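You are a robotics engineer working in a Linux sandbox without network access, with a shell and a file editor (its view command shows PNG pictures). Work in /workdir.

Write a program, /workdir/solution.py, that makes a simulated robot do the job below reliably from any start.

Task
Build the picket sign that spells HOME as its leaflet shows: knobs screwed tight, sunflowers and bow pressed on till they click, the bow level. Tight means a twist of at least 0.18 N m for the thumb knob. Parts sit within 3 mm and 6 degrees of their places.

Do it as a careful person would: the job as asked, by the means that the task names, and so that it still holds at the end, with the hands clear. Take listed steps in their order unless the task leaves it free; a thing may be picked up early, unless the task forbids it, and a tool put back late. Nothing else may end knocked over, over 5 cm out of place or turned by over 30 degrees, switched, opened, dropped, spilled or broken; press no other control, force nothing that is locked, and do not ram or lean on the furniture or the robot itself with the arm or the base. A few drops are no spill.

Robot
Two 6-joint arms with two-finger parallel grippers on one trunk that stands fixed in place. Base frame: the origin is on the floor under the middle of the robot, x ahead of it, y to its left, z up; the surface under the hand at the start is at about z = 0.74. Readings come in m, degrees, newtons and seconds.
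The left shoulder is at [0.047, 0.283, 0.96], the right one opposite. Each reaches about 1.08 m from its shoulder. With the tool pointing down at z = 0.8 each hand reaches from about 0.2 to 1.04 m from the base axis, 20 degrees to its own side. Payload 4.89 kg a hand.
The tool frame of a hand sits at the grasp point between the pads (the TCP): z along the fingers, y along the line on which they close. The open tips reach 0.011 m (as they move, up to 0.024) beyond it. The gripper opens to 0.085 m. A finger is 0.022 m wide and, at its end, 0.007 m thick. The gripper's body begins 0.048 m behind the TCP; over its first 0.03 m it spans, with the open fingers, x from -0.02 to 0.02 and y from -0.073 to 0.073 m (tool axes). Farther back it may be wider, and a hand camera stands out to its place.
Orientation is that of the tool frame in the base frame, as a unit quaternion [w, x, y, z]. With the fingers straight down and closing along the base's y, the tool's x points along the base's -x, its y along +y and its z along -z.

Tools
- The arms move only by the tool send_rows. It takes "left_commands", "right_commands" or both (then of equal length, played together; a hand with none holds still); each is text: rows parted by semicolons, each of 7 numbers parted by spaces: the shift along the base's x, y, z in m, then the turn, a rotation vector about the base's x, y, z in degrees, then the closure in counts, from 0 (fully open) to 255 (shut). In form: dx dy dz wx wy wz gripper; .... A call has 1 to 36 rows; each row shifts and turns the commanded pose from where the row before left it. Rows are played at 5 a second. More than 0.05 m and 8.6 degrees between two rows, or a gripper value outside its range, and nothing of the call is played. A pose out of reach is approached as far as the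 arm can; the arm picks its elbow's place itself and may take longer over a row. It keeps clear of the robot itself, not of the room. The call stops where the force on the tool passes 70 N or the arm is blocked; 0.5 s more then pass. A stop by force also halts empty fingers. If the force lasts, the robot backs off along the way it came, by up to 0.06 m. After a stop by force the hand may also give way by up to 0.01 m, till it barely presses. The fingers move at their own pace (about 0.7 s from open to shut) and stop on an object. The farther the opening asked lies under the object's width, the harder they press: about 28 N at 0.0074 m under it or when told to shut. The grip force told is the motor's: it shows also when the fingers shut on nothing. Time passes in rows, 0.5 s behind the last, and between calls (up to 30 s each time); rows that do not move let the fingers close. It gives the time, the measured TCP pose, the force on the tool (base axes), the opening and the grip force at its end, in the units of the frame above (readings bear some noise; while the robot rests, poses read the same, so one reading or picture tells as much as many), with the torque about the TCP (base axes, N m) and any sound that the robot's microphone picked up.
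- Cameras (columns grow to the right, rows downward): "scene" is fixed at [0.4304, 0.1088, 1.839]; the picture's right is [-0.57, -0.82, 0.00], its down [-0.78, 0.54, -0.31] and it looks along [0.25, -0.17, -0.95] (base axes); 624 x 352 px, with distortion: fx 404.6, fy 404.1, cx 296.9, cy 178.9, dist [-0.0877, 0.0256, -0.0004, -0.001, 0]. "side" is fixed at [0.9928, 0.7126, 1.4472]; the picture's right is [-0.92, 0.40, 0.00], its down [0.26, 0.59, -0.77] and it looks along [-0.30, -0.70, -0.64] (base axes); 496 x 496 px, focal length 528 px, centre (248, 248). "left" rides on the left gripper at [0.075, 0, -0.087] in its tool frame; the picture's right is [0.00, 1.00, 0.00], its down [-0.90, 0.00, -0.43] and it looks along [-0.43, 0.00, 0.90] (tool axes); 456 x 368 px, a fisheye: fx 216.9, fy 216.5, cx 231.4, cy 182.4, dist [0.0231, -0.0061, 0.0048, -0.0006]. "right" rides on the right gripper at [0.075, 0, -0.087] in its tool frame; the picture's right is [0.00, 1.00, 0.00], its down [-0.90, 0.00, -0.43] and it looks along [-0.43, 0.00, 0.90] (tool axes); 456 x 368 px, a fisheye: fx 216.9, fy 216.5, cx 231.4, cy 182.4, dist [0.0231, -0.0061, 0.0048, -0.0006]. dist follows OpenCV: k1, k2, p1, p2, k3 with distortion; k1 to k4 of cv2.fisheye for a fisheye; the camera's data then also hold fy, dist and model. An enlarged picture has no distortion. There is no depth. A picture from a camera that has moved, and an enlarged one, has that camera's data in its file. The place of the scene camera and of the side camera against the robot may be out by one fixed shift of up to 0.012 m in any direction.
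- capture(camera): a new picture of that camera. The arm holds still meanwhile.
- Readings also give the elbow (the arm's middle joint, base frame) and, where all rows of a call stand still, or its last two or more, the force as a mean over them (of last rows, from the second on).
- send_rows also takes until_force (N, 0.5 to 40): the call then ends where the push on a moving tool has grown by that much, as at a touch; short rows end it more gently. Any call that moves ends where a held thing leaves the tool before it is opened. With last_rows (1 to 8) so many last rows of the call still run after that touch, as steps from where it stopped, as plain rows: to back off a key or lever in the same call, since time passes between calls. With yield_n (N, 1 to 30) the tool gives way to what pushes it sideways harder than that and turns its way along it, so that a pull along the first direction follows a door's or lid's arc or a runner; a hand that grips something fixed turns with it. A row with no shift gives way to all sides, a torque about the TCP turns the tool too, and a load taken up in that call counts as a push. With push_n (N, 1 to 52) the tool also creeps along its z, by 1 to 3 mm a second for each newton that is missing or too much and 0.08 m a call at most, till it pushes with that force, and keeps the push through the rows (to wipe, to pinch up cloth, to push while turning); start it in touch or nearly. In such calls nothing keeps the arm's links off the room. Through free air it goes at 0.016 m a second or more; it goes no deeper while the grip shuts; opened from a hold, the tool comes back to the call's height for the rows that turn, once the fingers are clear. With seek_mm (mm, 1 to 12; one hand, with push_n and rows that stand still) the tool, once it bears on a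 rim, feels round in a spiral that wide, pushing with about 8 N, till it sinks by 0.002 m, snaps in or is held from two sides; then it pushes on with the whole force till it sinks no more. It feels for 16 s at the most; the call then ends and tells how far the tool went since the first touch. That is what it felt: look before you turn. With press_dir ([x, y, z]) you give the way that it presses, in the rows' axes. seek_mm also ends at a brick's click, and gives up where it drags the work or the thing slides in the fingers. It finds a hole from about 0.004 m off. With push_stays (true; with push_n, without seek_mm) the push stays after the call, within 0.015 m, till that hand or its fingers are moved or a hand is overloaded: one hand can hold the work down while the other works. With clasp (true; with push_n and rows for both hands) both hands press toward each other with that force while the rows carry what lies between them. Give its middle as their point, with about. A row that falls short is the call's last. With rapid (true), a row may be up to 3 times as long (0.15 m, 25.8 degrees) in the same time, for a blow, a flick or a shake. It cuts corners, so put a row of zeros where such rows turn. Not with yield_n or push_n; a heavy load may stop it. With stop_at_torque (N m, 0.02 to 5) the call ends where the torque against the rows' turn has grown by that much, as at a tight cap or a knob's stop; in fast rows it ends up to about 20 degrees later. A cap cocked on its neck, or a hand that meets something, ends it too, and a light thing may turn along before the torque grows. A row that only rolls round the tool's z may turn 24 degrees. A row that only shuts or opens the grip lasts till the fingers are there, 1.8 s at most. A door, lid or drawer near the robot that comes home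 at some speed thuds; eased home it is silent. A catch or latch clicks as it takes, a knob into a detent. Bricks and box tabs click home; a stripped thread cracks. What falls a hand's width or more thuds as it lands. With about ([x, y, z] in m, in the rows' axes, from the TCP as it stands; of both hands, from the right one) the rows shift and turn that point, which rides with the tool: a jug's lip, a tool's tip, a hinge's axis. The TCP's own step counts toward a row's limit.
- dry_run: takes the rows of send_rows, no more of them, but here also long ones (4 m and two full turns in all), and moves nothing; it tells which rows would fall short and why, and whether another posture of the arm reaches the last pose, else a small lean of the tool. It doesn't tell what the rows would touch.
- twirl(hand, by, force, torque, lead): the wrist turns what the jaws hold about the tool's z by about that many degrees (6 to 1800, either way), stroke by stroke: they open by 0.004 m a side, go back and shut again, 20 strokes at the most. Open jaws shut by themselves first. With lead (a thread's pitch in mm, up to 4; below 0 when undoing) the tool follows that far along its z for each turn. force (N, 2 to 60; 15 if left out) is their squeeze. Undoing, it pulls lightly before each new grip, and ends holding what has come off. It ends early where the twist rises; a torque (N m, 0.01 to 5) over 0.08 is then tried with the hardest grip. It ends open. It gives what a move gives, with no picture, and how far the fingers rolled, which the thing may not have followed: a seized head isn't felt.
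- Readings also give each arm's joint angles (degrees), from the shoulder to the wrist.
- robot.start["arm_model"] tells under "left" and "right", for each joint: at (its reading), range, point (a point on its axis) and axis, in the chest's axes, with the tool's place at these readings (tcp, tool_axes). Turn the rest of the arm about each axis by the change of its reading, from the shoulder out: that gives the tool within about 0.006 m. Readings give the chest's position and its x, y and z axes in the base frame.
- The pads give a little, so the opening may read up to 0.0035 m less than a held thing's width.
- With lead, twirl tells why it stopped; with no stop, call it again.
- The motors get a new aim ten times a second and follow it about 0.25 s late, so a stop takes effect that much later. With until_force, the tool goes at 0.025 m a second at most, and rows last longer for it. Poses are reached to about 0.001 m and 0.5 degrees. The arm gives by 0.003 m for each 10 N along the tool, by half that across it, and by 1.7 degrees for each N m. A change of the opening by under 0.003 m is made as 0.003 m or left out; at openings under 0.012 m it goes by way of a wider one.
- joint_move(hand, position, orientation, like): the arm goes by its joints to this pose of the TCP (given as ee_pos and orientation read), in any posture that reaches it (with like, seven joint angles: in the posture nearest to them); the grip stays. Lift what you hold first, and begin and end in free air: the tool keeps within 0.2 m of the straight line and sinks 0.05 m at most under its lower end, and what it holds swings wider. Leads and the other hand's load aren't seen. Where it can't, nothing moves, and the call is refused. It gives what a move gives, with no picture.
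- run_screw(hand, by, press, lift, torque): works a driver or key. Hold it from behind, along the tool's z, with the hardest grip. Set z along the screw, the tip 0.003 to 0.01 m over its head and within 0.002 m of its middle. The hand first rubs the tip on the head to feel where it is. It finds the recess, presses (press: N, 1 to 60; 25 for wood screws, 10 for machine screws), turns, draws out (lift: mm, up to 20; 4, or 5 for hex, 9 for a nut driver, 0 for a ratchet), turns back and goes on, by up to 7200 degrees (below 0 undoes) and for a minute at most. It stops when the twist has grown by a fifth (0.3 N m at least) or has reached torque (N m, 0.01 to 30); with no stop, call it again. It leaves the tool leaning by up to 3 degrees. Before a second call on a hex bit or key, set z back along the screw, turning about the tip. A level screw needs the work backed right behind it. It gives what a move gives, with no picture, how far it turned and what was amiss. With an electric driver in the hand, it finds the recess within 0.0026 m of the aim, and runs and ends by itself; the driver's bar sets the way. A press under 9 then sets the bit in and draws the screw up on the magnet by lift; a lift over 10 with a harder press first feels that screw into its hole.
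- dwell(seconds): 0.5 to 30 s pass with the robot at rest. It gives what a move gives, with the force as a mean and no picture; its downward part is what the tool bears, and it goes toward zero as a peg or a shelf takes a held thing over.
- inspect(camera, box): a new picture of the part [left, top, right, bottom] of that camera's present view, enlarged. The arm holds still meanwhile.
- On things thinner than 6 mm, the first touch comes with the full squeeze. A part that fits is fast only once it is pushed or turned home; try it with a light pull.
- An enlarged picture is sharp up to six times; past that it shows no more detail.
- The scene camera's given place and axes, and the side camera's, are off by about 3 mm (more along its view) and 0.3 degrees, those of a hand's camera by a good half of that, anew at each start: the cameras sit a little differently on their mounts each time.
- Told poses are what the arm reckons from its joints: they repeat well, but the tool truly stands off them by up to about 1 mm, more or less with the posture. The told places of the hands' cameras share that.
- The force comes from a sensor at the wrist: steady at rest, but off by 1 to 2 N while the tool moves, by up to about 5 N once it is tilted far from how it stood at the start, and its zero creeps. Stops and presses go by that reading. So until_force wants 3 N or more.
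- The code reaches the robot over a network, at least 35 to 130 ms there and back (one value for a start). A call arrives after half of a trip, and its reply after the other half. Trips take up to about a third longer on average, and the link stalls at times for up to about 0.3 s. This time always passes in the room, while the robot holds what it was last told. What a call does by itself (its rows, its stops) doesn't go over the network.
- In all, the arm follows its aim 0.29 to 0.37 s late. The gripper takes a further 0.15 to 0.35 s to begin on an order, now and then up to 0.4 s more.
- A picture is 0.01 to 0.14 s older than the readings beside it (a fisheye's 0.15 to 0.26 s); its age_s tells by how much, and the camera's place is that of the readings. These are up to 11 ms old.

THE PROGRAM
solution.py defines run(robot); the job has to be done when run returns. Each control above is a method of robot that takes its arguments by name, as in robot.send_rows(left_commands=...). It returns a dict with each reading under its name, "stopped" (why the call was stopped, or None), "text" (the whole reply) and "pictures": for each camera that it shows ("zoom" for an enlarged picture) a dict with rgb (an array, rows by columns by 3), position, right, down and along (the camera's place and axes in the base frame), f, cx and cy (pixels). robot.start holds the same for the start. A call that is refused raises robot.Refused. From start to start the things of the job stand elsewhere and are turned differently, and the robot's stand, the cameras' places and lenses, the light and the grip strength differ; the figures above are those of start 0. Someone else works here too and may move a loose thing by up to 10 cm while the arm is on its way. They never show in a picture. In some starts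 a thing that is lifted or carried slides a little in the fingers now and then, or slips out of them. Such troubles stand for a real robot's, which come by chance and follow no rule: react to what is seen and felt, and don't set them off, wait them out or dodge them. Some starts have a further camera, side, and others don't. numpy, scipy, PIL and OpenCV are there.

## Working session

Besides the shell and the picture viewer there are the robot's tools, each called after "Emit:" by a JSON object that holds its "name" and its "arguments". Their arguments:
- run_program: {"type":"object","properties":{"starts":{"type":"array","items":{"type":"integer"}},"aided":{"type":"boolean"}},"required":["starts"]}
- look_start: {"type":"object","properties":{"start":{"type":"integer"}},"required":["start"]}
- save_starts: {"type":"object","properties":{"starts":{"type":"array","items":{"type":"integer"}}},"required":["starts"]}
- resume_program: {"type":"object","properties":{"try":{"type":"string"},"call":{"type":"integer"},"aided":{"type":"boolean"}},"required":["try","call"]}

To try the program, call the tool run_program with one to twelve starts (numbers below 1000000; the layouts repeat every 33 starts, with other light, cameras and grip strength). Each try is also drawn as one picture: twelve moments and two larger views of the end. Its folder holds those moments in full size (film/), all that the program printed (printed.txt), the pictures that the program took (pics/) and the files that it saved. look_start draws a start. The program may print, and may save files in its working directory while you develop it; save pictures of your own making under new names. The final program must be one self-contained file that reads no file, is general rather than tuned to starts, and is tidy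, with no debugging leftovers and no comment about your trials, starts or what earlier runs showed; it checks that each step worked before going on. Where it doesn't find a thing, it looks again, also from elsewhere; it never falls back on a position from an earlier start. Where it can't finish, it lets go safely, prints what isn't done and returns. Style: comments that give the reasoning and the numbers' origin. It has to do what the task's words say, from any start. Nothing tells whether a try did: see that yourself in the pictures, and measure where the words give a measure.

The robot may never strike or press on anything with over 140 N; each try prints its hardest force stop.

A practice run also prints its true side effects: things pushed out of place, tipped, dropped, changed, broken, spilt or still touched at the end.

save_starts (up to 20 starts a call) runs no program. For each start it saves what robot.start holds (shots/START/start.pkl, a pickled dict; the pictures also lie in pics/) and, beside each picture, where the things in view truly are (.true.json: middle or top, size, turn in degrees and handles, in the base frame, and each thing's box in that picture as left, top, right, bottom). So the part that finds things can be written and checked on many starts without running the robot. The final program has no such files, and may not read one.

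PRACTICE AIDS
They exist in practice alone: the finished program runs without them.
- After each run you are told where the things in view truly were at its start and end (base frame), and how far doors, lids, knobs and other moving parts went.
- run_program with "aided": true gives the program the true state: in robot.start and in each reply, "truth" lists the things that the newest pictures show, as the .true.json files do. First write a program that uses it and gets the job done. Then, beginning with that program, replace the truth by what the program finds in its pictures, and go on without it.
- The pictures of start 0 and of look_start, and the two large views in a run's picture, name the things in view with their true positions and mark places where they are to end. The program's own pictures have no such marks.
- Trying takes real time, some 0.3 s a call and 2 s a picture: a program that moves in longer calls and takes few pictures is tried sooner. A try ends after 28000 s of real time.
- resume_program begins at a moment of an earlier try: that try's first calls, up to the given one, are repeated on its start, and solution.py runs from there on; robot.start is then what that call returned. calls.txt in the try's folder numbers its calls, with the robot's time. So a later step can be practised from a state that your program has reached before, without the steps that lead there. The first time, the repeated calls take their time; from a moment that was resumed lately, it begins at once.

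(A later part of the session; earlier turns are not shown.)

```bash
cd /workdir; cat src/55_grasp.py src/20_models.py
```

```text
# ---------------------------------------------------------------- grasps

class Part:
    """A piece of the kit. A plaque's name is known only once it has been read."""

    def __init__(self, kind, pose):
        self.kind, self.name, self.pose = kind, kind, pose
        self.spot, self.seat = (0, 0, 0), None  # once mounted: its place (mm) and pose on the back
        self.fast = False  # whether it has been felt to go home
        self.failed = []  # the tool's poses at which a grasp came to nothing
        self.put_off = 0  # how often no grasp was found

    @property
    def model(self):
        return MODELS[self.name]

    @property
    def bodies(self):
        return self.model.at(self.pose)

    @property
    def middle(self):
        return carry(self.pose, self.model.middle)

    @property
    def corners(self):
        return carry(self.pose, self.model.corners)

    @property
    def overturned(self):
        return tilt(self.pose) > 75

    def surround(self, margin):
        """Points round the part, for framing a picture."""
        return np.vstack([self.corners + margin * way for way in SIX_WAYS])


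# A pair of faces to take a part by, in mm and degrees. spins: the turns of the jaws that meet them
# (0 closes along the part's y); middle, tips: the heights of the faces' middle and of the finger
# tips; offsets: how far along the faces the grip may lie from the part's middle; pitch: how far the
# tool may lean about its closing line and still mount the part; aside: the shift in the tool's x
# and y by which the held part uncovers its place for the hand's camera; play: how far from their
# middle the 22 mm pads may take a small part. Two more serve just to move a part. roll: how far
# off square the pads may meet the faces (they then hold two opposite edges); ends: offsets at which
# a part that has fallen beside the sign stands out past the pickets.
Faces = collections.namedtuple('Faces',
                               'spins width middle tips offsets pitch aside cost play roll ends',
                               defaults=((0,), 0, (0, 0), 0, 0, 0, ()))


class Grip:
    """How a kind is held and put on, in mm.

    entry: how far over its place the part first meets what it goes onto.
    rest: how far over its place it stops under a light push, once it is on.
    """

    def __init__(self, faces, entry, rest=0):
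        self.faces, self.entry, self.rest = faces, entry * MM, rest * MM


ALONG_Y, ALONG_X, EVERY_WAY = (0, 180), (90, 270), range(0, 360, 30)
STUB = PEG_TOP - 2 * PLANK  # what stands out of the rails
# A picket's boss offers less hold than its edges, but is free however the picket has fallen.
PICKET_GRIP = Grip([Faces(ALONG_Y, 52, 5, 2.2, (0, -20, 20, -40, 40), pitch=20, aside=(0, 55)),
                    Faces(ALONG_Y, 15.6, 12.8, 10, aside=(0, 55), cost=2.5),
                    Faces(ALONG_X, 15.6, 12.8, 10, pitch=20, aside=(-45, 0), cost=2.5)], PEG_TOP)
GRIPS = {
    'white picket': PICKET_GRIP,
    'green picket': PICKET_GRIP,
    'rail': Grip([Faces(ALONG_X, 26, 5, 2.2, (0, -15, 15, -66, 66), pitch=30, aside=(0, 40),
                        roll=30, ends=(-135, 135))], PEG_TOP - PLANK),
    'knob': Grip([Faces(EVERY_WAY, 27.2, 10.5, 4, play=6)], STUB, rest=6),
    'sunflower': Grip([Faces(EVERY_WAY, 37, 15, 7, pitch=10, play=6)], STUB, rest=1.6),
    'plaque': Grip([Faces(ALONG_Y, 50, 10, 6, (0, -10, 10), pitch=20, aside=(-40, 0)),
                    Faces(ALONG_X, 56, 10, 6, (0, -10, 10), pitch=20, aside=(-40, 0), cost=0.2)],
                   BOSS_TOP - PLANK),
    'bow': Grip([Faces(ALONG_Y, 46, 6, 2.2, pitch=10, play=6),
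                 Faces(ALONG_X, 11.4, 6, 2.2, pitch=10, cost=0.2)], POST_TOP - POST_SHOULDER),
}
# The small parts may be found lying any way up. They right themselves from these leans (degrees),
# about two thirds of those at which their weight passes over the edge of their foot.
TUMBLING = {'knob': 25, 'sunflower': 25, 'bow': 35}


class Grasp:
    """One way to hold a part. In the part's frame, tool is the tool's pose and centre the place
    between the pads; dodge shifts the fingers away from what the part lies on or beside."""

    def __init__(self, faces, spin, pitch, roll, offset, dodge):
        self.name = spin, faces.width, roll, offset, (dodge * 1000).round(1).tolist()  #DEV
        self.faces, self.spin, self.pitch, self.width = faces, spin, pitch, faces.width * MM
        self.centre = rot_z(spin) @ [offset * MM, 0, faces.middle * MM]
        self.cost = abs(offset) / 30 + abs(roll) / 10 + np.linalg.norm(dodge) / (2 * MM)
        axes = rot_z(spin) @ rot([roll, 0, 0]) @ rot([0, pitch, 0]) @ DOWN
        depth, lean = (faces.middle - faces.tips) * MM, np.radians(abs(pitch))
        if abs(pitch) <= 30:  # a leaning pad's corner mustn't come much lower than upright tips do
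            dodge = dodge + UP * max(0.0, 9 * MM * np.sin(lean) - depth * (1 - np.cos(lean)))
        beyond = depth + self.width / 4 * np.sin(np.radians(abs(roll)))  # to get at the lower edge
        self.tool = frame(self.centre + dodge - axes[:, 2] * (tip_reach(self.width) - beyond), axes)
        # The tips have to come within 1 mm of the faces' middle; slack is what they have to spare.
        self.slack = depth + dodge @ axes[:, 2] + 1 * MM


def grasps_of(part, mounting):
    """The grasps that suit a part: those to mount it with, or all by which it can be moved."""
    up = part.pose[2, :3]
    for faces in GRIPS[part.kind].faces:
        if mounting:
            pitches = range(-faces.pitch, faces.pitch + 1, 5)
        elif part.kind in TUMBLING:
            pitches = range(-180, 180, 10)
        else:
            pitches = range(-180, 180, 15) if part.overturned else range(-30, 31, 10)
        rolls = [0] if mounting or tilt(part.pose) < 10 else range(-faces.roll, faces.roll + 1, 15)
        offsets = faces.offsets + (() if mounting else faces.ends)
        for spin, roll in itertools.product(faces.spins, rolls):
            dodges = [up * lift for lift in ((0, 2, 4, 6) if tilt(part.pose) > 3 else (0,))]
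            if faces.play and not (mounting and part.kind == 'knob'):  # it turns on the tool's axis
                dodges += [np.cross(up, rot_z(spin)[:, 1]) * faces.play * side for side in (-1, 1)]
            for pitch, offset, dodge in itertools.product(pitches, offsets, dodges):
                yield Grasp(faces, spin, pitch, roll, offset, dodge * MM)


@functools.lru_cache(maxsize=None)
def hand_cloud(opening_mm):
    """Points on the fingers, the gripper's body, the camera and the wrist, in the tool frame."""
    solids = gripper_solids(opening_mm * MM) + [
        prism(oblong(20, 100, -25, 25), -76, -135), prism(oblong(-55, 55, -55, 55), -140, -300)]
    points = []
    for solid in solids:
        faces = np.sort(ConvexHull(solid.corners).simplices)
        for edge in {pair for face in faces for pair in itertools.combinations(face, 2)}:
            a, b = solid.corners[list(edge)]
            count = int(np.linalg.norm(a - b) / max(0.004, solid.radius / 5)) + 2
            points.append(np.linspace(a, b, count))
    return np.unique(np.vstack(points).round(5), axis=0)


def clearance(points, bodies):
    """The least distance from the points to the (solid, pose) bodies, up to 30 mm."""
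    least = 0.03
    for solid, pose in bodies:
        near = np.linalg.norm(points - carry(pose, solid.middle), axis=1) < solid.radius + least
        if near.any():
            least = min(least, solid.gap(carry(inverse(pose), points[near])).min())
    return least


def hand_at(pose, opening):
    return carry(pose, hand_cloud(round(opening / MM)))


def alike(pose, model):
    """The poses in which a part looks the same as in this one."""
    return [pose @ frame(axes=rot_z(turn)) for turn in range(0, 360, model.period or 30)]


def turn_between(a, b):
    return np.linalg.norm(rotvec(a[:3, :3] @ b[:3, :3].T))


def nearest_alike(pose, model, other):
    """Of the poses that look like this one, that which is turned most like the other."""
    if model.period == ROUND:
        return frame(pose[:3, 3], rot(swing(other[:3, 2], pose[:3, 2])) @ other[:3, :3])
    return min(alike(pose, model), key=lambda turned: turn_between(turned, other))


def lean_of(tool):
    return angle(tool[:3, 2], -UP)


class Carry:
    """A plan to bring a part somewhere: the arm, its grasp, how far the jaws open round the part,
    and the part's pose at the end."""

    def __init__(self, arm, grasp, opening, goal, cost):
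        self.arm, self.grasp, self.opening, self.goal, self.cost = arm, grasp, opening, goal, cost


class Load:
    """A part in an arm's jaws; hold is its pose in the tool frame, origin where it lay."""

    def __init__(self, arm, part, grasp, hold):
        self.arm, self.part, self.grasp, self.hold = arm, part, grasp, hold
        self.width, self.origin = arm.opening, part.pose

    @property
    def pose(self):
        return self.arm.pose @ self.hold

    def tool_for(self, pose):
        return pose @ inverse(self.hold)


# ---------------------------------------------------------------- the kit
# Sizes are in mm, measured in close-up pictures of the parts. Each part's frame has its origin in
# the middle of its underside, z out of the sign's face and x toward the sign's top (the ring).

BRIGHT, DARK = np.ones(3) / 3 ** 0.5, -np.ones(3) / 3 ** 0.5


class Layer:
    """Shapes of one colour: solids (their joint silhouette counts) or flat outlines.

    shade is the colour step from outside to inside, or None where it has to be learnt from the
    picture. reach gives the search widths (mm) at which the layer is of use: small details need a
    narrow search, and rough outlines would spoil one.
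    """

    def __init__(self, shapes, shade=None, reach=(0, 99), weight=1.0, hidden_by=()):
        self.shapes, self.shade, self.reach = shapes, shade, np.array(reach) * MM
        self.weight, self.hidden_by = weight, hidden_by


class Model:
    """A part: its body, the layers by which it is seen, and the turn after which it repeats."""

    def __init__(self, solids, layers, period=360):
        self.solids, self.layers, self.period = solids, layers, period
        self.corners = np.vstack([solid.corners for solid in solids])
        self.middle = (self.corners.min(0) + self.corners.max(0)) / 2
        self.radius = np.linalg.norm(self.corners - self.middle, axis=1).max()
        spread, corners = np.random.default_rng(0), solids[0].corners
        pairs = corners[spread.integers(len(corners), size=(400, 2))]
        share = spread.random((400, 1))
        points = pairs[:, 0] * share + pairs[:, 1] * (1 - share)
        self.inner = 0.9 * points + 0.1 * corners.mean(0)  # points spread through its main solid

    def at(self, pose):
        return [(solid, pose) for solid in self.solids]


ROUND = 0  # the period of a part that looks the same at every turn

# The back's origin lies on its face. The outer columns are threaded studs, the inner ones pegs.
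ROWS = (-62.0, 62.0)
COLUMNS = (99.0, 33.0, -33.0, -99.0)
PEG_TOP = 26.0
PEGS = [turned([(2.95, 0), (2.95, PEG_TOP - 1.4), (1.9, PEG_TOP)], x, y, 16)
        for x in ROWS for y in COLUMNS]
PEG_ENDS = [ring(1.95, PEG_TOP, x, y, 16) for x in ROWS for y in COLUMNS]
PANEL = prism(oblong(-84.7, 84.7, -144.5, 144.5), -14, 0)
BACK = Model([PANEL] + PEGS, [Layer([PANEL], weight=0.5, hidden_by=PEGS), Layer(PEGS, reach=(0, 3)),
                              Layer(PEG_ENDS, reach=(0, 0.7))])
HANGER = ring(11.5, -7, 98)

PLANK = 9.0  # thickness of pickets and rails
BOSS_TOP = 16.0
PICKET_OUTLINE = [(-94.8, -25.9), (91.9, -25.9), (117.9, 0), (91.9, 25.9), (-94.8, 25.9)]
SLAT = prism(PICKET_OUTLINE, 0, PLANK)
BOSS = prism(oblong(-7.8, 7.8, -7.8, 7.8), PLANK, BOSS_TOP - 0.6)
PICKET = Model([SLAT, BOSS], [Layer([SLAT], weight=0.5), Layer([BOSS], reach=(0, 2)),
                              Layer([ring(3.4, PLANK, x) for x in ROWS], DARK, (0, 3), 3)])

RAIL_OUTLINE = oblong(-12.9, 12.9, -134.9, 134.9)
BAR = prism(RAIL_OUTLINE, 0, PLANK)
RAIL = Model([BAR], [Layer([BAR], weight=0.5),
                     Layer([ring(3.4, PLANK, 0, y) for y in COLUMNS], DARK, (0, 3), 3)], 180)

KNOB_SOLIDS = [turned([(9, 3), (13.6, 5.1), (13.6, 15.9), (9.7, 17.9)]), turned([(9, 0), (9, 3)])]
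KNOB = Model(KNOB_SOLIDS, [Layer(KNOB_SOLIDS)], ROUND)

# The petals' jagged rim only gives the sunflower's rough place; its dark heart gives the exact one.
PETALS = turned([(15.5, 13), (16.5, 17.6)])
HEART = turned([(8.45, 17), (5.9, 19.9), (2, 21)])
STALK = turned([(9.2, 0), (9.2, 12)])
SUNFLOWER = Model([turned([(9.2, 11), (18.5, 15), (17, 19)]), HEART, STALK], [
    Layer([PETALS], reach=(2, 99), weight=0.3),
    Layer([HEART], reach=(0, 4), hidden_by=[turned([(17, 12), (17, 15)])]),
    Layer([STALK], reach=(0, 2), hidden_by=[turned([(19, 11), (19, 19)])])], ROUND)

PLATE_OUTLINE = oblong(-27.85, 27.85, -24.85, 24.85)
PLATE = prism(PLATE_OUTLINE, 0, 14)
LETTERS = {
    'H': [(21, 17), (21, 10), (3.5, 10), (3.5, -10), (21, -10), (21, -17), (-21, -17), (-21, -10),
          (-3.5, -10), (-3.5, 10), (-21, 10), (-21, 17)],
    'M': [(21, 17), (21, 10), (2.5, 0), (21, -10), (21, -17), (-21, -17), (-21, -10), (7, -10),
          (-11, 0), (7, 10), (-21, 10), (-21, 17)],
    'E': [(21, 17), (21, -14), (14, -14), (14, 10), (3.5, 10), (3.5, -9.5), (-3.5, -9.5),
          (-3.5, 10), (-14, 10), (-14, -14), (-21, -14), (-21, 17)],
}
POST_X, POST_SHOULDER, POST_TOP = 18.0, 25.7, 32.0
GARLAND = turned([(23, 14), (23, 20), (19, 24)], -1)
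POST = [turned([(5.95, POST_SHOULDER - 0.8), (5.95, POST_SHOULDER)], POST_X),
        turned([(2.85, POST_SHOULDER), (2.85, 30.5), (2.1, POST_TOP)], POST_X, count=16)]
WREATH = Model([PLATE, GARLAND] + POST,
               [Layer([PLATE], hidden_by=[GARLAND] + POST), Layer(POST, reach=(0, 2), weight=2)])
GARLAND_ARC = ring(1, 0)[2:-1, :2] / MM  # from above it is a ring with a gap where the post stands
GARLAND_FACE = np.vstack([22 * GARLAND_ARC, 10 * GARLAND_ARC[::-1]]) - (1, 0)
BARE_PLAQUE = Model([PLATE], [Layer([PLATE])], 180)


def letter_plaque(letter):
    face = Layer([outline(LETTERS[letter], 16.2)], BRIGHT, (0, 2))
    return Model([PLATE, prism(oblong(-21, 21, -17, 17), 14, 16)], [Layer([PLATE]), face],
                 180 if letter == 'H' else 360)


LOBE = [(2.8, 5), (7.4, 16.7), (7.3, 19.7), (5.9, 21.8), (3.6, 22.9)]
BOW_SOLIDS = [turned([(5.7, 0), (5.7, 11.7)])] + [
    prism([(flip * x, side * y) for x, y in LOBE for flip in (1, -1)], 0, 10.4) for side in (1, -1)]
BOW = Model(BOW_SOLIDS, [Layer(BOW_SOLIDS)], 180)

# The mouth of the hole under a knob, a sunflower or the bow, in a frame turned upside down.
BORE = Model([STALK], [Layer([ring(3.2, 0)], DARK)])

MODELS = {'back': BACK, 'white picket': PICKET, 'green picket': PICKET, 'rail': RAIL, 'knob': KNOB,
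          'sunflower': SUNFLOWER, 'plaque': BARE_PLAQUE, 'wreath': WREATH, 'bow': BOW,
          **{letter: letter_plaque(letter) for letter in LETTERS}}
```

```bash
cd /workdir; cat src/70_handling.py
```

```text
# ---------------------------------------------------------------- picking up and putting down

GIVE = 0.3 * MM  # how far the arm gives along the tool for each newton
SQUEEZE = 0.0  # the opening that asks for the full grip


def lean_cost(tool):
    return lean_of(tool) / 30 + (lean_of(tool) / 28) ** 2


def failure_cost(tool, failed):
    """Poses with the pads where they have failed before are dear, the very same ones dearer."""
    return sum(2 + 1.5 * (turn_between(tool, other) < 25) for other in failed
               if np.linalg.norm((tool - other)[:3, 3]) < 0.012
               and abs(tool[:3, 1] @ other[:3, 1]) > 0.94)


class Handling(Scene):
    """Choosing a grasp, taking a part with it and laying it down again."""

    # ---- planning

    def picks(self, part, mounting):
        """All ways to take a part where it lies, as (cost, arm, grasp), cheapest first."""
        if part.model.period == ROUND:  # turn its frame so that spin 0 closes along a level line
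            axis = part.pose[:3, 2]
            level = unit(np.cross(UP, axis * [1, 1, 0] if 1 < tilt(part.pose) < 179 else [1, 0, 0]))
            across = unit(np.cross(level, axis))
            part.pose = frame(part.pose[:3, 3], np.c_[across, np.cross(axis, across), axis])
        found = []
        for grasp in grasps_of(part, mounting):
            tool = part.pose @ grasp.tool
            if grasp.slack > 0 and lean_of(tool) < 50:
                cost = (grasp.cost + grasp.faces.cost * (3 if mounting else 1) + lean_cost(tool)
                        + abs(lean_and_spin(tool[:3, :3])[1]) / 400
                        + failure_cost(tool, part.failed))
                found += [(cost + (arm is not self.arm_for(part)), arm, grasp)
                          for arm in self.arms if self.may_go(arm, tool)]
        return sorted(found, key=lambda pick: pick[0])

    def may_go(self, arm, tool):
        """Whether an arm can work at this pose and draw back from it, clear of the parked one."""
        return (all(arm.reaches(shifted(tool, -back * tool[:3, 2])) for back in (0, 0.035))
                and arm.sense * (tool[1, 3] - self.berth(self.other(arm))[1, 3]) > 0.18)

    def rehearse(self, arm, *stations):
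        """Whether the robot would take a hand down to each pose, once the other one is parked.

        Only the robot knows where an arm meets the trunk or the other arm."""
        other, goals = self.other(arm), []
        for tool in stations:
            behind = arm.nearest(shifted(tool, -0.045 * tool[:3, 2]))
            goals += [arm.nearest(shifted(behind, 0.04 * UP)), tool, behind]
        first, then = other.strides(self.berth(other)), arm.strides(*goals)
        try:
            reply = self.robot.dry_run(**other.commands(first + [np.zeros(6)] * len(then)),
                                       **arm.commands([np.zeros(6)] * len(first) + then))
        except self.robot.Refused:  # the way winds too much for one call
            note('    REHEARSAL REFUSED')  #DEV
            return False
        if 'fall short' in reply['text']: note('      rehearsal', reply['text'])  #DEV
        return 'fall short' not in reply['text']

    def crowding(self, tool, opening, bodies, overlap=1.5 * MM):
        """A cost for how near the hand comes to things; infinite where it would hit them. The
        hand's outline is a generous one, so a little overlap is no contact yet."""
        points = hand_at(tool, opening)
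        ground = self.room.over_ground(points)
        gap = min(clearance(points, bodies), clearance(points, self.room.leaflet) - 0.008)
        if ground < 0 or gap < -overlap:
            return np.inf
        return (max(0.0, 1.5 - ground / MM) + max(0.0, 4 - gap / MM)) / 1.5

    def plan(self, part, picks, goals):
        """The cheapest way to carry a part, or None; goals(grasp) gives (cost, pose) to end in."""
        best, others = Carry(None, None, None, None, np.inf), self.others(part)
        for cost, arm, grasp in picks:
            if cost >= best.cost:
                break
            tool = part.pose @ grasp.tool
            # Wide jaws forgive more; narrow ones fit between neighbours.
            crowded, opening = min(
                (self.crowding(tool, opening, others) + extra, opening) for extra, opening in
                ((0, grasp.width + 0.016), (1, grasp.width + 0.008)))
            # A 9 mm plank may hide between two of the hand's points, but not at both depths.
            if (cost + crowded >= best.cost or np.isinf(
                    self.crowding(shifted(tool, -0.005 * tool[:3, 2]), opening, others))):
                continue
            ends = [(cost + crowded + extra + lean_cost(goal @ grasp.tool)
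                     + turn_between(goal @ grasp.tool, tool) / 400, goal)
                    for extra, goal in goals(grasp)]
            for total, goal in sorted(ends, key=lambda end: end[0]):
                if total < best.cost and self.may_go(arm, goal @ grasp.tool):
                    total += self.crowding(goal @ grasp.tool, grasp.width + 0.004, others)
                    if total < best.cost:
                        if not self.rehearse(arm, tool, goal @ grasp.tool):
                            break
                        best = Carry(arm, grasp, opening, goal, total)
        return best

    def plan_mounting(self, part, target):
        goals = [(0, goal) for goal in alike(target, part.model)]
        return self.plan(part, self.picks(part, True), lambda grasp: goals)

    def free_spots(self, part, target):
        """Flat places to put a part down: bare table, the two lanes of the board beside the back,
        which carry no support sticks, or where such a part lay at first. The nearest to the target
        come first."""
        others, spots = self.others(part) + self.room.leaflet, []

        def patch(margin):
            low, high = part.model.corners.min(0) - margin, part.model.corners.max(0) + margin
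            return list(itertools.product(*np.linspace(low, high, 24).T[:2], [0.006]))

        wide, narrow = patch(0.012), patch(0)
        for x, y in itertools.product(np.arange(-0.13, 0.3, 0.03), np.arange(-0.57, 0.58, 0.03)):
            lane = 0.18 < abs(y) < 0.25
            pose = frame(np.r_[carry(self.back.pose, [x, y, 0])[:2], BOARD_Z if lane else TABLE_Z],
                         self.back.pose[:3, :3])
            area = carry(pose, wide)
            on_board = within(self.room.board, area)
            if ((on_board.all() and np.ptp(area[:, 1]) < 0.09 if lane else not on_board.any())
                    and within(self.room.table, area, 0.02).all()
                    and clearance(area, others) > 0.008):
                spots.append(pose)
        for kind, pose in self.beds:
            area = carry(pose, narrow)
            # Pickets and rails rest on sticks, and evenly only if they lie square to the board.
            square = abs(wrap(heading(pose) - heading(self.back.pose), 180)) < 6
            if (MODELS[kind] is MODELS[part.kind] and (square or part.model.radius < 0.05)
                    and within(self.room.board, area, -0.003).all()
                    and clearance(area, others) > 0.004):
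                spots.append(pose)
        if part.model.period == 360:  # the wrist's stops may allow one way round only
            middle = frame(part.model.middle)
            spots += [pose @ middle @ frame(axes=rot_z(180)) @ inverse(middle) for pose in spots]
        return sorted(spots, key=lambda pose: np.linalg.norm(
            carry(pose, part.model.middle)[:2] - target[:2, 3]) + turn_between(pose, target) / 9000)

    @staticmethod
    def lay_downs(part, grasp, spot):
        """Poses in which to let a part go on a spot, with their costs. The hand can't lean more
        than 45 degrees, but a part rights itself from a lean, and one that is upside down gains
        by being laid on its side."""
        found, spun = [], rot_z(grasp.spin)
        righting = TUMBLING.get(part.kind, 45 if part.overturned else 0)
        turns = range(0, 360, 30 if righting else part.model.period)
        for left in {grasp.pitch - np.clip(grasp.pitch, -lean, lean) for lean in (25, 35, 45)}:
            if left and not righting:
                continue
            tipped = frame(axes=spun @ rot([0, -left, 0]) @ spun.T)
            lowest = min(carry(tipped, part.model.corners)[:, 2].min(),
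                         hand_at(tipped @ grasp.tool, grasp.width)[:, 2].min() - 1.5 * MM)
            cost = abs(left) / (12 if abs(left) <= righting else 3)
            found += [(cost, shifted(spot @ frame(axes=rot_z(turn)) @ tipped, -lowest * UP))
                      for turn in turns]
        return found

    def plan_restaging(self, part, target):
        """A way to lay a part down somewhere from where it can be mounted."""
        picks, plans = self.picks(part, False), [Carry(None, None, None, None, np.inf)]
        lying, tried = part.pose, []
        for spot in self.free_spots(part, target):
            if any(np.linalg.norm(spot - other) < 0.05 for other in tried):
                continue
            part.pose = spot
            onward = self.plan_mounting(part, target).cost
            part.pose = lying
            if onward < 5:
                tried.append(spot)
                goals = functools.partial(self.lay_downs, part, spot=spot)
                plans.append(self.plan(part, picks, goals))
                plans[-1].cost += onward
            if plans[-1].cost < 6 or len(tried) > 9:
                break
        return min(plans, key=lambda plan: plan.cost)

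    # ---- taking

    @staticmethod
    def touch_down(arm, way, steps, force=5):
        """Move by the steps (mm) along a direction till something pushes back; short steps stop
        more gently. Tells whether something did."""
        rows = [np.r_[way * step * MM, 0, 0, 0] for step in steps]
        return bool(arm.play(rows, until_force=force))

    def hover(self, arm, tool, opening):
        arm.aim_jaws(opening)
        self.travel(arm, self.standoff(arm, shifted(tool, -0.045 * tool[:3, 2]), 0.005))

    def straddle(self, arm, tool, grasp):
        """Bring the open fingers down round a part; False if they don't get deep enough."""
        way = tool[:3, 2]
        arm.settle(shifted(tool, -0.027 * way))
        touched = self.touch_down(arm, way, [4] * 5 + [2, 2, 1, 1, 1])
        short = (tool - arm.pose)[:3, 3] @ way
        if short > (min(2.5 * MM, grasp.slack + 0.5 * MM) if touched else 5 * MM):
            note('    BLOCKED', short, touched)  #DEV
            return False
        arm.settle(shifted(tool, -way * (short + MM if touched else 0)))
        return True

    def refit(self, part, views):
        """Improve a located part's pose with a further picture; False if it has been moved."""
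        if not self.shows(views[-1], part):
            note('    MOVED')  #DEV
            return False
        lean = 0.2 if tilt(part.pose) < 1 else 2
        part.pose = fit_pose(part.model, part.pose, views, CLOSE, (2, 2, 2, lean, lean, 2),
                             self.others(part)).pose
        note('    refit', show(part.pose))  #DEV
        return True

    def close_on(self, part, plan, views):
        """Go in, correcting the aim with a picture before and after, and shut the jaws."""
        arm, grasp = plan.arm, plan.grasp
        self.hover(arm, part.pose @ grasp.tool, plan.opening)
        views = views + [arm.picture(part.surround(0.008))]
        if not (self.refit(part, views) and self.straddle(arm, part.pose @ grasp.tool, grasp)
                and self.refit(part, views + [arm.picture(part.surround(0.006))])):
            return False
        aside, way = (part.pose @ grasp.tool - arm.pose)[:3, 3], arm.pose[:3, 2]
        arm.settle(shifted(arm.pose, aside - way * (aside @ way)))
        arm.jaws(SQUEEZE)
        note('    gripped', arm.opening, 'hold', show(inverse(arm.pose) @ part.pose))  #DEV
        if -4.5 * MM < arm.opening - grasp.width < 2 * MM:  # the pads may give by 3.5 mm
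            return True
        note('    WRONG WIDTH')  #DEV
        arm.jaws(plan.opening)
        return False

    def take(self, part, plan, views):
        """Pick a part up; returns the load, or None."""
        arm = plan.arm
        part.failed.append(part.pose @ plan.grasp.tool)  # till it is seen to work
        if not self.close_on(part, plan, views):
            arm.slide(-0.04 * arm.pose[:3, 2])
            return None
        hold = inverse(arm.pose) @ part.pose
        # The pads centre the part between them, while it still lies at the height it had.
        hold = shifted(hold, [0, -carry(hold, plan.grasp.centre)[1], 0])
        arm.load = load = Load(arm, part, plan.grasp, hold)
        self.look_at_load(load, (1.5, 1, 0.2, 0.3, 0.3, 2))
        if self.touch_down(arm, UP, [5] * 6, 6):  # no part weighs a newton, so it is caught
            note('    CAUGHT')  #DEV
            self.let_go(load)
            return None
        part.fast, part.failed = False, []
        return load

    @staticmethod
    def look_at_load(load, spread=None):
        """Measure how the part sits in the jaws; tells whether it was seen well.

        Without a spread, it is taken for one that may have slid down or swung between the pads.
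        """
        part, far = load.part, spread is None
        spread = spread or (0.5, 0.2, 2, 0.3, 1.5, 0.7)
        if part.kind == 'sunflower':  # its heart alone doesn't show a lean
            spread = spread[:3] + STILL[3:]
        part.pose = load.pose
        view = load.arm.picture(part.surround(0.005))

        def fit_from(hold):
            return fit_pose(part.model, view.tool @ hold, [view], (4,) + CLOSE, spread,
                            axes=view.tool[:3, :3])

        fit = fit_from(load.hold)
        if far and fit.share < 0.5:
            pads = frame(carry(load.hold, load.grasp.centre))
            best = max((fit_from(shifted(pads, [x, 0, z]) @ frame(axes=rot([0, pitch, 0]))
                                 @ inverse(pads) @ load.hold)
                        for x, z, pitch in itertools.product((-0.004, 0, 0.004), (0, 0.005),
                                                             (-14, -7, 0, 7, 14))),
                       key=lambda fit: fit.share)
            note('    SLID? %.2f %.2f' % (fit.share, best.share))  #DEV
            fit = best if best.share > fit.share + 0.1 else fit
        hold, part.pose = inverse(view.tool) @ fit.pose, fit.pose
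        note('    in hand', view.number, 'shift', (hold - load.hold)[:3, 3] * 1000, 'turn', rotvec(hold[:3, :3] @ load.hold[:3, :3].T), 'share %.2f' % fit.share, 'w', load.arm.opening)  #DEV
        load.hold = hold
        return fit.share > 0.25

    # ---- putting down

    @staticmethod
    def unload(arm):
        """Draw back till the tool no longer presses, or it would spring forward when opened."""
        for _ in range(4):
            if arm.force[2] > 2.5:
                arm.slide(UP * GIVE * (arm.force[2] + 1), rest=2)

    def let_go(self, load, spare=0.003):
        """Take the push off, open just enough and draw the fingers out."""
        arm = load.arm
        arm.load, load.part.pose = None, load.pose
        self.unload(arm)
        arm.jaws(load.width + spare)
        arm.slide(-0.03 * arm.pose[:3, 2], 0.01)

    def put_down(self, load, goal):
        self.travel(load.arm, shifted(load.tool_for(goal), UP * 0.03))
        self.look_at_load(load)
        if not load.arm.move(shifted(load.tool_for(goal), UP * 0.008), rest=0, until_force=6):
            self.touch_down(load.arm, -UP, [1] * 22, 4)
        self.let_go(load, 0.01)

    def set_aside(self, load):
        """Lay a part down flat on a free place, or else where it was taken from."""
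        part, others = load.part, self.others(load.part)
        note('    SET ASIDE')  #DEV
        for spot in self.free_spots(part, load.origin):
            goal = nearest_alike(spot, part.model, load.pose)
            tool = load.tool_for(goal)
            if self.may_go(load.arm, tool) and self.crowding(tool, load.width + 0.01, others) < 2:
                return self.put_down(load, goal)
        return self.put_down(load, load.origin)

    @staticmethod
    def give_up_load(arm):
        """After a slip: the part lies somewhere below the hand."""
        load, arm.load = arm.load, None
        note('    DROPPED at', show(load.pose), arm.reply['time_s'])  #DEV
        load.part.pose = frame(np.r_[load.pose[:2, 3], BOARD_Z], rot_z(heading(load.pose)))
        arm.jaws(load.width + 0.004)
```

```bash
cd /workdir; cat src/80_job.py; cat /tmp/t3.py
```

```text
# ---------------------------------------------------------------- the job

PLAQUES = ('H', 'wreath', 'M', 'E')  # from the left; the wreath stands for the O
CLICKING = ('sunflower', 'bow')
TWIST = 0.25  # N m for a knob: the 0.18 asked for, with room for the sensor's error


def leaflet_steps():
    """The leaflet's order: each part's name and its place (mm) on the back."""
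    outer, inner = COLUMNS[::3], COLUMNS[1:3]
    return (
        [(colour + ' picket', (0, y, 0)) for colour, y in zip(['white', 'green'] * 2, COLUMNS)]
        + [('rail', (x, 0, PLANK)) for x in ROWS[::-1]]
        + [('knob', (x, y, 2 * PLANK)) for y in outer for x in ROWS[::-1]]
        + [('sunflower', (x, y, 2 * PLANK)) for y in inner for x in ROWS[::-1]]
        + [(name, (0, y, PLANK)) for name, y in zip(PLAQUES, COLUMNS)]
        + [('bow', (POST_X, COLUMNS[1], PLANK + POST_SHOULDER))])


def has_clicked(arm):
    return 'snap' in arm.heard or 'click' in arm.heard


class Job(Handling):
    """The leaflet's steps, each checked by touch and by sight."""

    def place_of(self, spot):
        return self.back.pose @ frame(np.array(spot) * MM)

    def host_of(self, part, spot):
        """The part that this one goes onto."""
        if part.kind == 'plaque':
            return next(other for other in self.mounted if other.spot == (0, spot[1], 0))
        if part.kind == 'bow':
            return next(other for other in self.mounted if other.name == 'wreath')
        return self.back

    # ---- putting a part on

    def look_from_above(self, load, host, seat):
        """Hold the part just over its place, a little aside so that the camera sees that place."""
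        arm, grip = load.arm, GRIPS[load.part.kind]
        tool = load.tool_for(host.pose @ seat)
        inward = np.sign(tool[:3, 1] @ (arm.base - tool[:3, 3]))
        aside = tool[:3, :2] @ np.multiply(load.grasp.faces.aside, [MM, inward * MM]) * [1, 1, 0]
        above = shifted(tool, aside + UP * (grip.entry + 0.045))
        self.travel(arm, self.standoff(arm, above, 0.005))
        return self.follow_sign([arm.picture(self.back.surround(0.02))])

    def look_at_host(self, load, host, seat):
        """The pose of what a part goes onto, from a close-up; None if it isn't where expected."""
        arm, part, place = load.arm, load.part, host.pose @ seat
        foot = place[:3, 3]
        if host is self.back:  # of the pegs that the part takes, the one nearest to the camera
            pegs = outline(list(itertools.product(ROWS, COLUMNS)), seat[2, 3] / MM + 3)
            foot = min((foot for foot in carry(host.pose, pegs)
                        if clearance(foot[None], part.model.at(place)) < 0),
                       key=lambda foot: np.linalg.norm(foot - (arm.pose @ arm.mount)[:3, 3]))
        close = arm.picture(foot + UP * GRIPS[part.kind].entry + 0.014 * SIX_WAYS)
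        fit = fit_pose(host.model, host.pose, [close], FINE, (1, 1, 0.05, 0.01, 0.01, 0.01),
                       self.others(host))
        note('    host', close.number, (fit.pose - host.pose)[:3, 3] * 1000, 'share %.2f' % fit.share, fit.count, 'UNSEEN' * (fit.share < 0.38))  #DEV
        return fit.pose if fit.share > 0.38 else None

    def sight(self, load, host, seat):
        """Measure both the part and what it goes onto; as one camera sees both from one pose, its
        own errors cancel.

        seat is the part's place in the host's frame. Returns the tool's pose for it, or None if
        the part can't be put on as it is held.
        """
        arm, part = load.arm, load.part
        for searched in (False, True):
            there = self.look_from_above(load, host, seat)
            if not self.look_at_load(load):
                return None
            pose = self.look_at_host(load, host, seat) if there or searched else None
            if pose is None and not searched:
                self.find_sign(arm)
            else:
                break
        tool = load.tool_for((host.pose if pose is None else pose) @ seat)
        # A knob is turned about the tool's axis, so it has to lie on that axis.
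        askew = part.kind == 'knob' and (lean_of(tool) > 3 or np.hypot(*load.hold[:2, 3]) > 2 * MM)
        crowded = self.crowding(tool, load.width, self.others(part), overlap=3 * MM) == np.inf
        if askew or crowded or not arm.reaches(tool, planning=False):
            note('    BAD HOLD', show(load.hold), arm.reaches(tool), self.crowding(tool, load.width, self.others(part)))  #DEV
            return None
        return tool

    def insert(self, load, tool):
        """Lower the part onto its pegs, feeling for them if it lands on top; tells if it is on."""
        arm, grip = load.arm, GRIPS[load.part.kind]

        def height():
            return arm.pose[2, 3] - tool[2, 3]

        tool = shifted(tool, np.array(MISS.pop(len(self.mounted), (0, 0, 0))) * MM)  #DEV
        if arm.move(shifted(tool, UP * (grip.entry + 0.012)), rest=0, until_force=8):
            note('    IN THE WAY', height())  #DEV
            return False
        arm.settle(shifted(tool, UP * (grip.entry + 0.004)))
        quick = max(0, round((grip.entry / MM - 7) / 3))
        self.touch_down(arm, -UP, [1] * 9 + [3] * quick + [1] * 10)
        note('    down: height %.1f' % (height() * 1000), 'off', (arm.pose - tool)[:2, 3] * 1000, 'force', arm.force, bool(arm.reply['stopped']), arm.heard)  #DEV
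        halfway = (grip.entry + grip.rest) / 2
        home = min(halfway, grip.rest + 2 * MM)
        if home < height() < grip.entry + MM:  # on a chamfer, or it rubs: a firmer push will do
            self.touch_down(arm, -UP, [1] * round((height() - grip.rest) / MM + 6), 9)
            note('    PUSHED: height %.1f' % (height() * 1000), 'off', (arm.pose - tool)[:2, 3] * 1000, arm.heard)  #DEV
        if height() > halfway:  # only then: on a part that is on, the spiral would drag the sign
            arm.wait(2, push_n=10, seek_mm=3, press_dir=[0, 0, -1])
            note('    SEEK: height %.1f' % (height() * 1000), 'off', (arm.pose - tool)[:2, 3] * 1000, 'force', arm.force, bool(arm.reply['stopped']), arm.heard)  #DEV
        strayed = np.linalg.norm((arm.pose - tool)[:2, 3]) > 6 * MM  # it has slid off sideways
        return has_clicked(arm) or height() < home and not strayed

    def put_on(self, load, host, seat):
        """Tells whether the part could be brought onto its pegs."""
        load.arm.heard = ''
        for _ in range(3):
            tool = self.sight(load, host, seat)
            if tool is None:
                break
            if self.insert(load, tool):
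                return True
            self.unload(load.arm)
            if self.touch_down(load.arm, UP, [2] * 14, 8):  # it is on after all, and holds
                return True
        return False

    # ---- fastening

    def screw(self, arm):
        """Run a knob down its six turns of 1 mm; tells whether it ended tight."""
        start = arm.pose[2, 3]
        for _ in range(5):
            stopped = arm.read(self.robot.twirl(hand=arm.side, by=1800, force=15, torque=TWIST,
                                                lead=1.0))['stopped']
            note('    twirl: sunk %.1f' % ((start - arm.pose[2, 3]) * 1000), 'force', arm.force, extras(arm.reply))  #DEV
            if stopped or start - arm.pose[2, 3] > 0.008:  # deeper, the tips would meet the rail
                break
        arm.jaws(0.04)
        arm.slide(0.03 * UP, 0.01)
        return 'torque asked for' in (stopped or '')

    @staticmethod
    def press(arm, most):
        """Push down by about 3 N a step till it clicks: a sunflower takes 10 N, the bow 20 N.
        Sinking by 3 mm with no click means that the fingers slide."""
        start = arm.pose[2, 3]
        for _ in range(20):
            if has_clicked(arm) or arm.force[2] > most or start - arm.pose[2, 3] > 3 * MM:
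                break
            arm.slide(-UP * 1.5 * MM, rest=2)
        note('    press: sunk %.1f' % ((start - arm.pose[2, 3]) * 1000), 'force', arm.force, arm.heard or 'NO CLICK')  #DEV
        return has_clicked(arm)

    def fasten(self, load):
        """Finish what the part needs and leave it; tells whether it is fast."""
        if load.part.kind == 'knob':
            load.arm.load = None
            return self.screw(load.arm)
        fast = load.part.kind not in CLICKING or self.press(load.arm, 30)
        self.let_go(load)
        return fast

    def fasten_again(self, load):
        """A second go at a part that stands on its peg: grip a knob anew, or press on the top of
        the others with shut fingers, which don't slide."""
        arm, part = load.arm, load.part
        tool = load.tool_for(part.pose)
        note('    AGAIN')  #DEV
        if part.kind == 'knob':
            self.hover(arm, tool, load.width + 0.012)
            return self.straddle(arm, tool, load.grasp) and self.screw(arm)
        top = np.r_[part.pose[:2, 3], part.corners[:, 2].max() + tip_reach(0)]
        tool = frame(top, rot_z(lean_and_spin(tool[:3, :3])[1]) @ DOWN)
        self.hover(arm, tool, 0)
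        arm.settle(shifted(tool, UP * 0.008))
        self.touch_down(arm, -UP, [1] * 14)
        fast = self.press(arm, 36)
        arm.slide(0.04 * UP, 0.01)
        return fast

    def level_bow(self, load, place):
        """Turn the bow on its post till it is level."""
        arm = load.arm
        note('    LEVEL BOW')  #DEV
        tool = load.tool_for(load.part.pose)
        self.hover(arm, tool, load.width + 0.008)
        if self.straddle(arm, tool, load.grasp):
            arm.jaws(SQUEEZE)
            arm.move(load.tool_for(frame(load.part.pose[:3, 3], place[:3, :3])), until_force=10)
        self.let_go(load)

    # ---- checking

    def check(self, arm, part, host, seat):
        """Look at a part that has been put on from two sides, and set its pose to what is seen.
        Returns how far it stands over its place, or None if it isn't there."""
        part.pose = host.pose @ seat
        arm.aim_jaws(FULL_OPENING)
        axes, views = rot_z(lean_and_spin(arm.pose[:3, :3])[1]) @ DOWN, []
        for side in (1, -1):
            offset = 0.04 * side * axes[:, 1] + 0.1 * UP
            self.go(arm, self.standoff(arm, frame(part.middle + offset, axes)))
            if not views:
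                self.follow_sign([arm.picture(self.back.surround(0.02))])
                part.pose = host.pose @ seat
            views.append(arm.picture(part.surround(0.01)))
        place, others = part.pose, self.others(part)
        # The others' height has been felt; a knob's hasn't, as the fingers regrip it all the time.
        heights = (0, 0.003, 0.006) if part.kind == 'knob' else (0,)
        fits = [fit_pose(part.model, shifted(place, UP * height), views, CLOSE,
                         (2, 2, 0.05, 0.01, 0.01, 4), others) for height in heights]
        note('    check', views[0].number, (fits[0].pose - place)[:2, 3] * 1000, 'turn %.2f' % wrap(heading(fits[0].pose) - heading(place)), 'shares', np.array([f.share for f in fits]))  #DEV
        fit = max(fits, key=lambda fit: fit.share + 0.1 * (fit is fits[0]))
        if fit.share < 0.3 or np.linalg.norm((fit.pose - place)[:2, 3]) > 0.004:
            note('    NOT IN PLACE')  #DEV
            return None
        part.pose = fit.pose
        return fit.pose[2, 3] - place[2, 3]

    def mount(self, load, goal, spot):
        """Put the held part on at the goal pose; tells whether it sits there and is fast."""
        part, arm = load.part, load.arm
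        host = self.host_of(part, spot)
        seat = inverse(self.place_of(host.spot)) @ goal
        if not self.put_on(load, host, seat):
            self.set_aside(load)
            return False
        part.fast = self.fasten(load)
        height = self.check(arm, part, host, seat)
        if height is not None and (not part.fast or part.kind == 'knob' and height > 2 * MM):
            part.fast = self.fasten_again(load)
            height = self.check(arm, part, host, seat)
        for _ in range(2):
            if (part.kind == 'bow' and height is not None
                    and abs(wrap(heading(part.pose) - heading(self.back.pose), 180)) > 3):
                self.level_bow(load, host.pose @ seat)
                height = self.check(arm, part, host, seat)
        return part.fast and height is not None and height < 2 * MM

    @staticmethod
    def sits(part, place):
        """Whether a part that has been fastened is within the task's 3 mm and 6 degrees."""
        pose = nearest_alike(part.pose, part.model, place)
        turn = tilt(pose) if part.model.period == ROUND else turn_between(pose, place)
        return part.fast and np.linalg.norm((pose - place)[:3, 3]) < 3 * MM and turn < 6

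    # ---- the steps

    def next_part(self, name, target):
        """The loose part to use: of those that may be the one named, the nearest to its place."""
        fitting = [part for part in self.loose if part.name == name]
        unread = [part for part in self.loose if part.name == 'plaque' and name in PLAQUES]
        side = np.sign(carry(inverse(self.back.pose), target[:3, 3])[1].round(3))
        return min(fitting or unread, default=None, key=lambda part: (
            np.linalg.norm(part.middle - target[:3, 3]) + part.put_off - self.on_sign(part)
            - 3 * side * np.clip(part.middle[1] - self.back.pose[1, 3], -0.1, 0.1)))

    def bring(self, part, views, spot):
        """One go with a located part: mount it, or lay it so that it can be mounted next time."""
        target = self.place_of(spot)
        plan = self.plan_mounting(part, target)
        direct = True
        if plan.cost > 4:  # an awkward grasp: two easy ones may be safer
            other = self.plan_restaging(part, target)
            if other.cost + 2.5 < plan.cost or (plan.cost > 9 and other.cost < np.inf):
                plan, direct = other, False
        if plan.cost == np.inf:  # it may be easier once its neighbours are gone, or seen anew
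            note('  NO PLAN')  #DEV
            part.put_off += 1
            return False
        note('  plan', 'direct' if direct else 'RESTAGE', plan.arm.side, plan.grasp.name, 'pitch', plan.grasp.pitch, 'open %.0f' % (plan.opening * 1000), 'cost %.1f' % plan.cost, 'goal', show(plan.goal))  #DEV
        try:
            load = self.take(part, plan, views)
            if load and direct:
                return self.mount(load, plan.goal, spot)
            if load:
                self.put_down(load, plan.goal)
        except Dropped:
            self.give_up_load(plan.arm)
        return False

    def do_step(self, name, spot):
        misses = 0
        for _ in range(14):  # reading the plaques alone may take four rounds
            part = self.next_part(name, self.place_of(spot))
            setbacks = misses + (len(part.failed) + part.put_off if part else 0)
            views = part and self.locate(part, self.arm_for(part), (0, 45, -45)[setbacks % 3])
            if views and part.name == 'plaque' and part.overturned:  # to be read, it must be turned
                self.bring(part, views, spot)
            elif not views or part.name == 'plaque':
                misses += 1
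                note('  MISS', misses)  #DEV
                if part is None and misses > 3:
                    raise Unfinished(f"the {name} wasn't found")
                if part is None or misses % 2 == 0:
                    self.survey()
            elif part.name == name and (self.sits(part, self.place_of(spot))
                                        or self.bring(part, views, spot)):
                part.spot, part.seat = spot, inverse(self.back.pose) @ part.pose
                self.loose.remove(part)
                self.mounted.append(part)
                return
        raise Unfinished(f"the {name} didn't go on")

    def steps_left(self):
        done = [part.spot for part in self.mounted]
        return [(name, spot) for name, spot in leaflet_steps() if spot not in done]

    def look_over(self):
        """See the finished sign once more; a top part that has left its place is loose again."""
        for arm in self.arms:
            own = [part for part in self.mounted
                   if part.spot[1] * arm.sense > 0 and part.model not in (PICKET, RAIL)]
            points, views = np.vstack([part.surround(0.005) for part in own]), []
            arm.aim_jaws(FULL_OPENING)
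            for x in (0, 0.09):
                self.travel(arm, self.standoff(arm, frame(points.mean(0) + [x, 0, 0.11], DOWN)))
                views.append(arm.picture(points))
            self.follow_sign(views)
            for part in own:
                if not any(self.shows(view, part) for view in views):
                    note('  GONE', part.name, part.spot)  #DEV
                    self.mounted.remove(part)
                    self.loose.append(part)

    def prepare(self):
        for arm in self.arms:
            self.park(arm)
        self.survey()
        self.beds = [(part.kind, part.pose) for part in self.loose]
        for arm in self.arms[::-1]:
            self.calibrate(arm)

    def build(self):
        for _ in range(2):
            for name, spot in self.steps_left():
                checkpoint(self, '%02d' % len(self.mounted))  #DEV
                note('STEP', len(self.mounted), name, spot, 't', max(a.reply['time_s'] for a in self.arms))  #DEV
                self.do_step(name, spot)
                if len(self.mounted) == STOP: return  #DEV
            self.look_over()
            if not self.steps_left():
                return

    def withdraw(self):
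        """Lay down what is still held and take both hands clear."""
        for arm in sorted(self.arms, key=lambda arm: arm.pose[2, 3]):
            try:
                if arm.load:
                    self.set_aside(arm.load)
            except Dropped:
                self.give_up_load(arm)
            self.park(arm)


MISS, STOP = {}, 99  #DEV
def run(robot):
    robot = Counted(robot)  #DEV
    if STATE: globals()['Job'] = functools.partial(restore, blob=STATE, cls=globals()['Job'])  #DEV
    job = Job(robot)
    if STATE: job.prepare = lambda: 0  #DEV
    try:
        job.prepare()
        job.build()
    except Exception as reason:  # whatever has gone wrong, the hands must still let go and leave
        print('Stopped:', reason)
        import traceback; note('TRACE', traceback.format_exc())  #DEV
    try:
        job.withdraw()
    except (Unfinished, robot.Refused) as reason:
        print("The hands couldn't be taken clear:", reason)
    left = [name for name, _ in job.steps_left()]
    print('Not mounted: ' + ', '.join(left) if left else 'The sign is finished.')
exec(open('/workdir/dev/off.py').read())
VERB=False
def colour_votes(views, part, known, points):
    colours = FOOTPRINTS[part.kind][0][:2]
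    bodies = [other.bodies[0] for other in known]
    twins = [other.bodies[0] for other in known if FOOTPRINTS[other.kind][0][0] == colours[0]]
    votes = []
    for view in views:
        classes, pixels = colour_classes(view.paint), view.project(points)
        seen = view.inside(pixels) & ~view.blocked(points, view.gripper)
        columns, rows = np.round(pixels * seen[:, None]).astype(int).T
        own = np.any([classes[name] for name in colours], 0)[rows, columns]
        votes.append(seen * np.where(own, 1 - 0.8 * view.blocked(points, twins, 9), -1))
    return np.where(views[0].blocked(points, bodies, 0.995), -0.3, np.mean(votes, 0))

def edge_turns(part):
    spins = np.arange(-90, 90, 10) if part.kind == 'plaque' else np.arange(-9, 10, 3)
    if part.kind == 'plaque':
        turns=[rot(a*np.array(ax)) for ax in ((1,0,0),(0,1,0)) for a in (-90,-65,65,90)]
    elif part.kind=='rail': turns=[rot([0,a,0]) for a in (-90,-65,65,90)]
    else: turns=[rot_z(h)@rot([a,0,0]) for a in (-90,-65,65,90) for h in (0,180)]
    return [rot_z(heading(part.pose)+s)@t for s in spins for t in turns]

def edge_pose(self, part, views):
    model, cell = part.model, 0.004
    t0=time.time()
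    pad, span = int(model.radius / cell) + 1, 14
    steps = np.arange(-pad - span, pad + span + 1) * cell
    heights = TABLE_Z + np.arange(32) * cell
    points = np.stack(np.meshgrid(part.middle[0] + steps, part.middle[1] + steps, heights, indexing='ij'), -1)
    known = [other for other in [self.back] + self.loose + self.mounted if other is not part]
    votes = colour_votes(views, part, known, points.reshape(-1, 3)).reshape(points.shape[:3])
    votes[..., heights < BOARD_Z - 0.002] -= 0.5
    votes = np.pad(gaussian_filter(votes, 0.7), [(0, 0), (0, 0), (pad, pad)], constant_values=-1)
    spread = np.random.default_rng(0)
    corners = model.solids[0].corners
    pairs = corners[spread.integers(len(corners), size=(150, 2))]
    share = spread.random((150, 1))
    inner = pairs[:, 0] * share + pairs[:, 1] * (1 - share) - model.middle
    found = []
    for turn in edge_turns(part):
        cells = np.round(inner @ turn.T / cell).astype(int) + pad
        score = np.mean([votes[i:i + 2 * span + 1, j:j + 2 * span + 1, k:k + 24] for i, j, k in cells], 0)
        i, j, k = np.unravel_index(score.argmax(), score.shape)
        found.append((score.max(), frame(points[i + pad, j + pad, k], turn) @ frame(-model.middle)))
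    found.sort(key=lambda f: -f[0])
    t1=time.time()
    others, merit = self.others(part), self.judge(part)
    fits=[fit_pose(model, pose, views, WIDE[1:], (8,8,8,12,12,12), others) for _, pose in found[:16]]
    o=sorted(range(len(fits)),key=lambda i:-merit(fits[i])-0.6*found[i][0])
    for i in o[:2]: print('     #%d vote %.2f merit %.2f'%(i,found[i][0],merit(fits[i])), 'mid',(carry(fits[i].pose,model.middle)*1000).round(1),'z',fits[i].pose[:3,2].round(2),'x',fits[i].pose[:3,0].round(2))
    print('     %.1fs %.1fs'%(t1-t0,time.time()-t1))
    return fits[o[0]]
CASES=[('034_start115','034_start115','04','rail',(830,34.5,0),[72,76,79,83]),
('034_start116','034_start116','05','rail',(585,-14,0),[108,112,116,120,124]),
('034_start117','034_start117','02','white picket',(724,-208,0),[54]),
('032_start99','028_start99','14','plaque',(627,188,-20),[13]),
('033_start109','028_start109','17','plaque',(837,-277,20),[13]),
('034_start118','034_start118','15','plaque',(724.7,-30.6,0),[(253,254)])]
ims=[]
for run,srun,st,kind,(x,y,h),firsts in CASES:
    for n in firsts:
        j=job(srun,st); name,spot=leaflet_steps()[int(st)]
        part=j.next_part(name,j.place_of(spot)); part.name='wreath' if run=='034_start118' else kind if kind=='plaque' else name
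        if run=='034_start118': part=min((p for p in j.loose if p.kind=='plaque'),key=lambda p:np.linalg.norm(p.middle[:2]-[.855,.33])); part.name='wreath'
        part.pose=frame([x*MM,y*MM,BOARD_Z],rot_z(h))
        views=[lv(run,k) for k in (n if isinstance(n,tuple) else range(n,n+3))]
        print(run,n,part.name)
        f=edge_pose(j,part,views)
        part.pose=f.pose; print('     shows',[j.shows(v,part) for v in views])
        ims.append(cv2.resize(draw(views[-1],part.model,f.pose,j.others(part)),(400,400)))
while len(ims)%4: ims.append(ims[0]*0)
cv2.imwrite('/workdir/dev/t.png',np.vstack([np.hstack(ims[i:i+4]) for i in range(0,len(ims),4)]))
```

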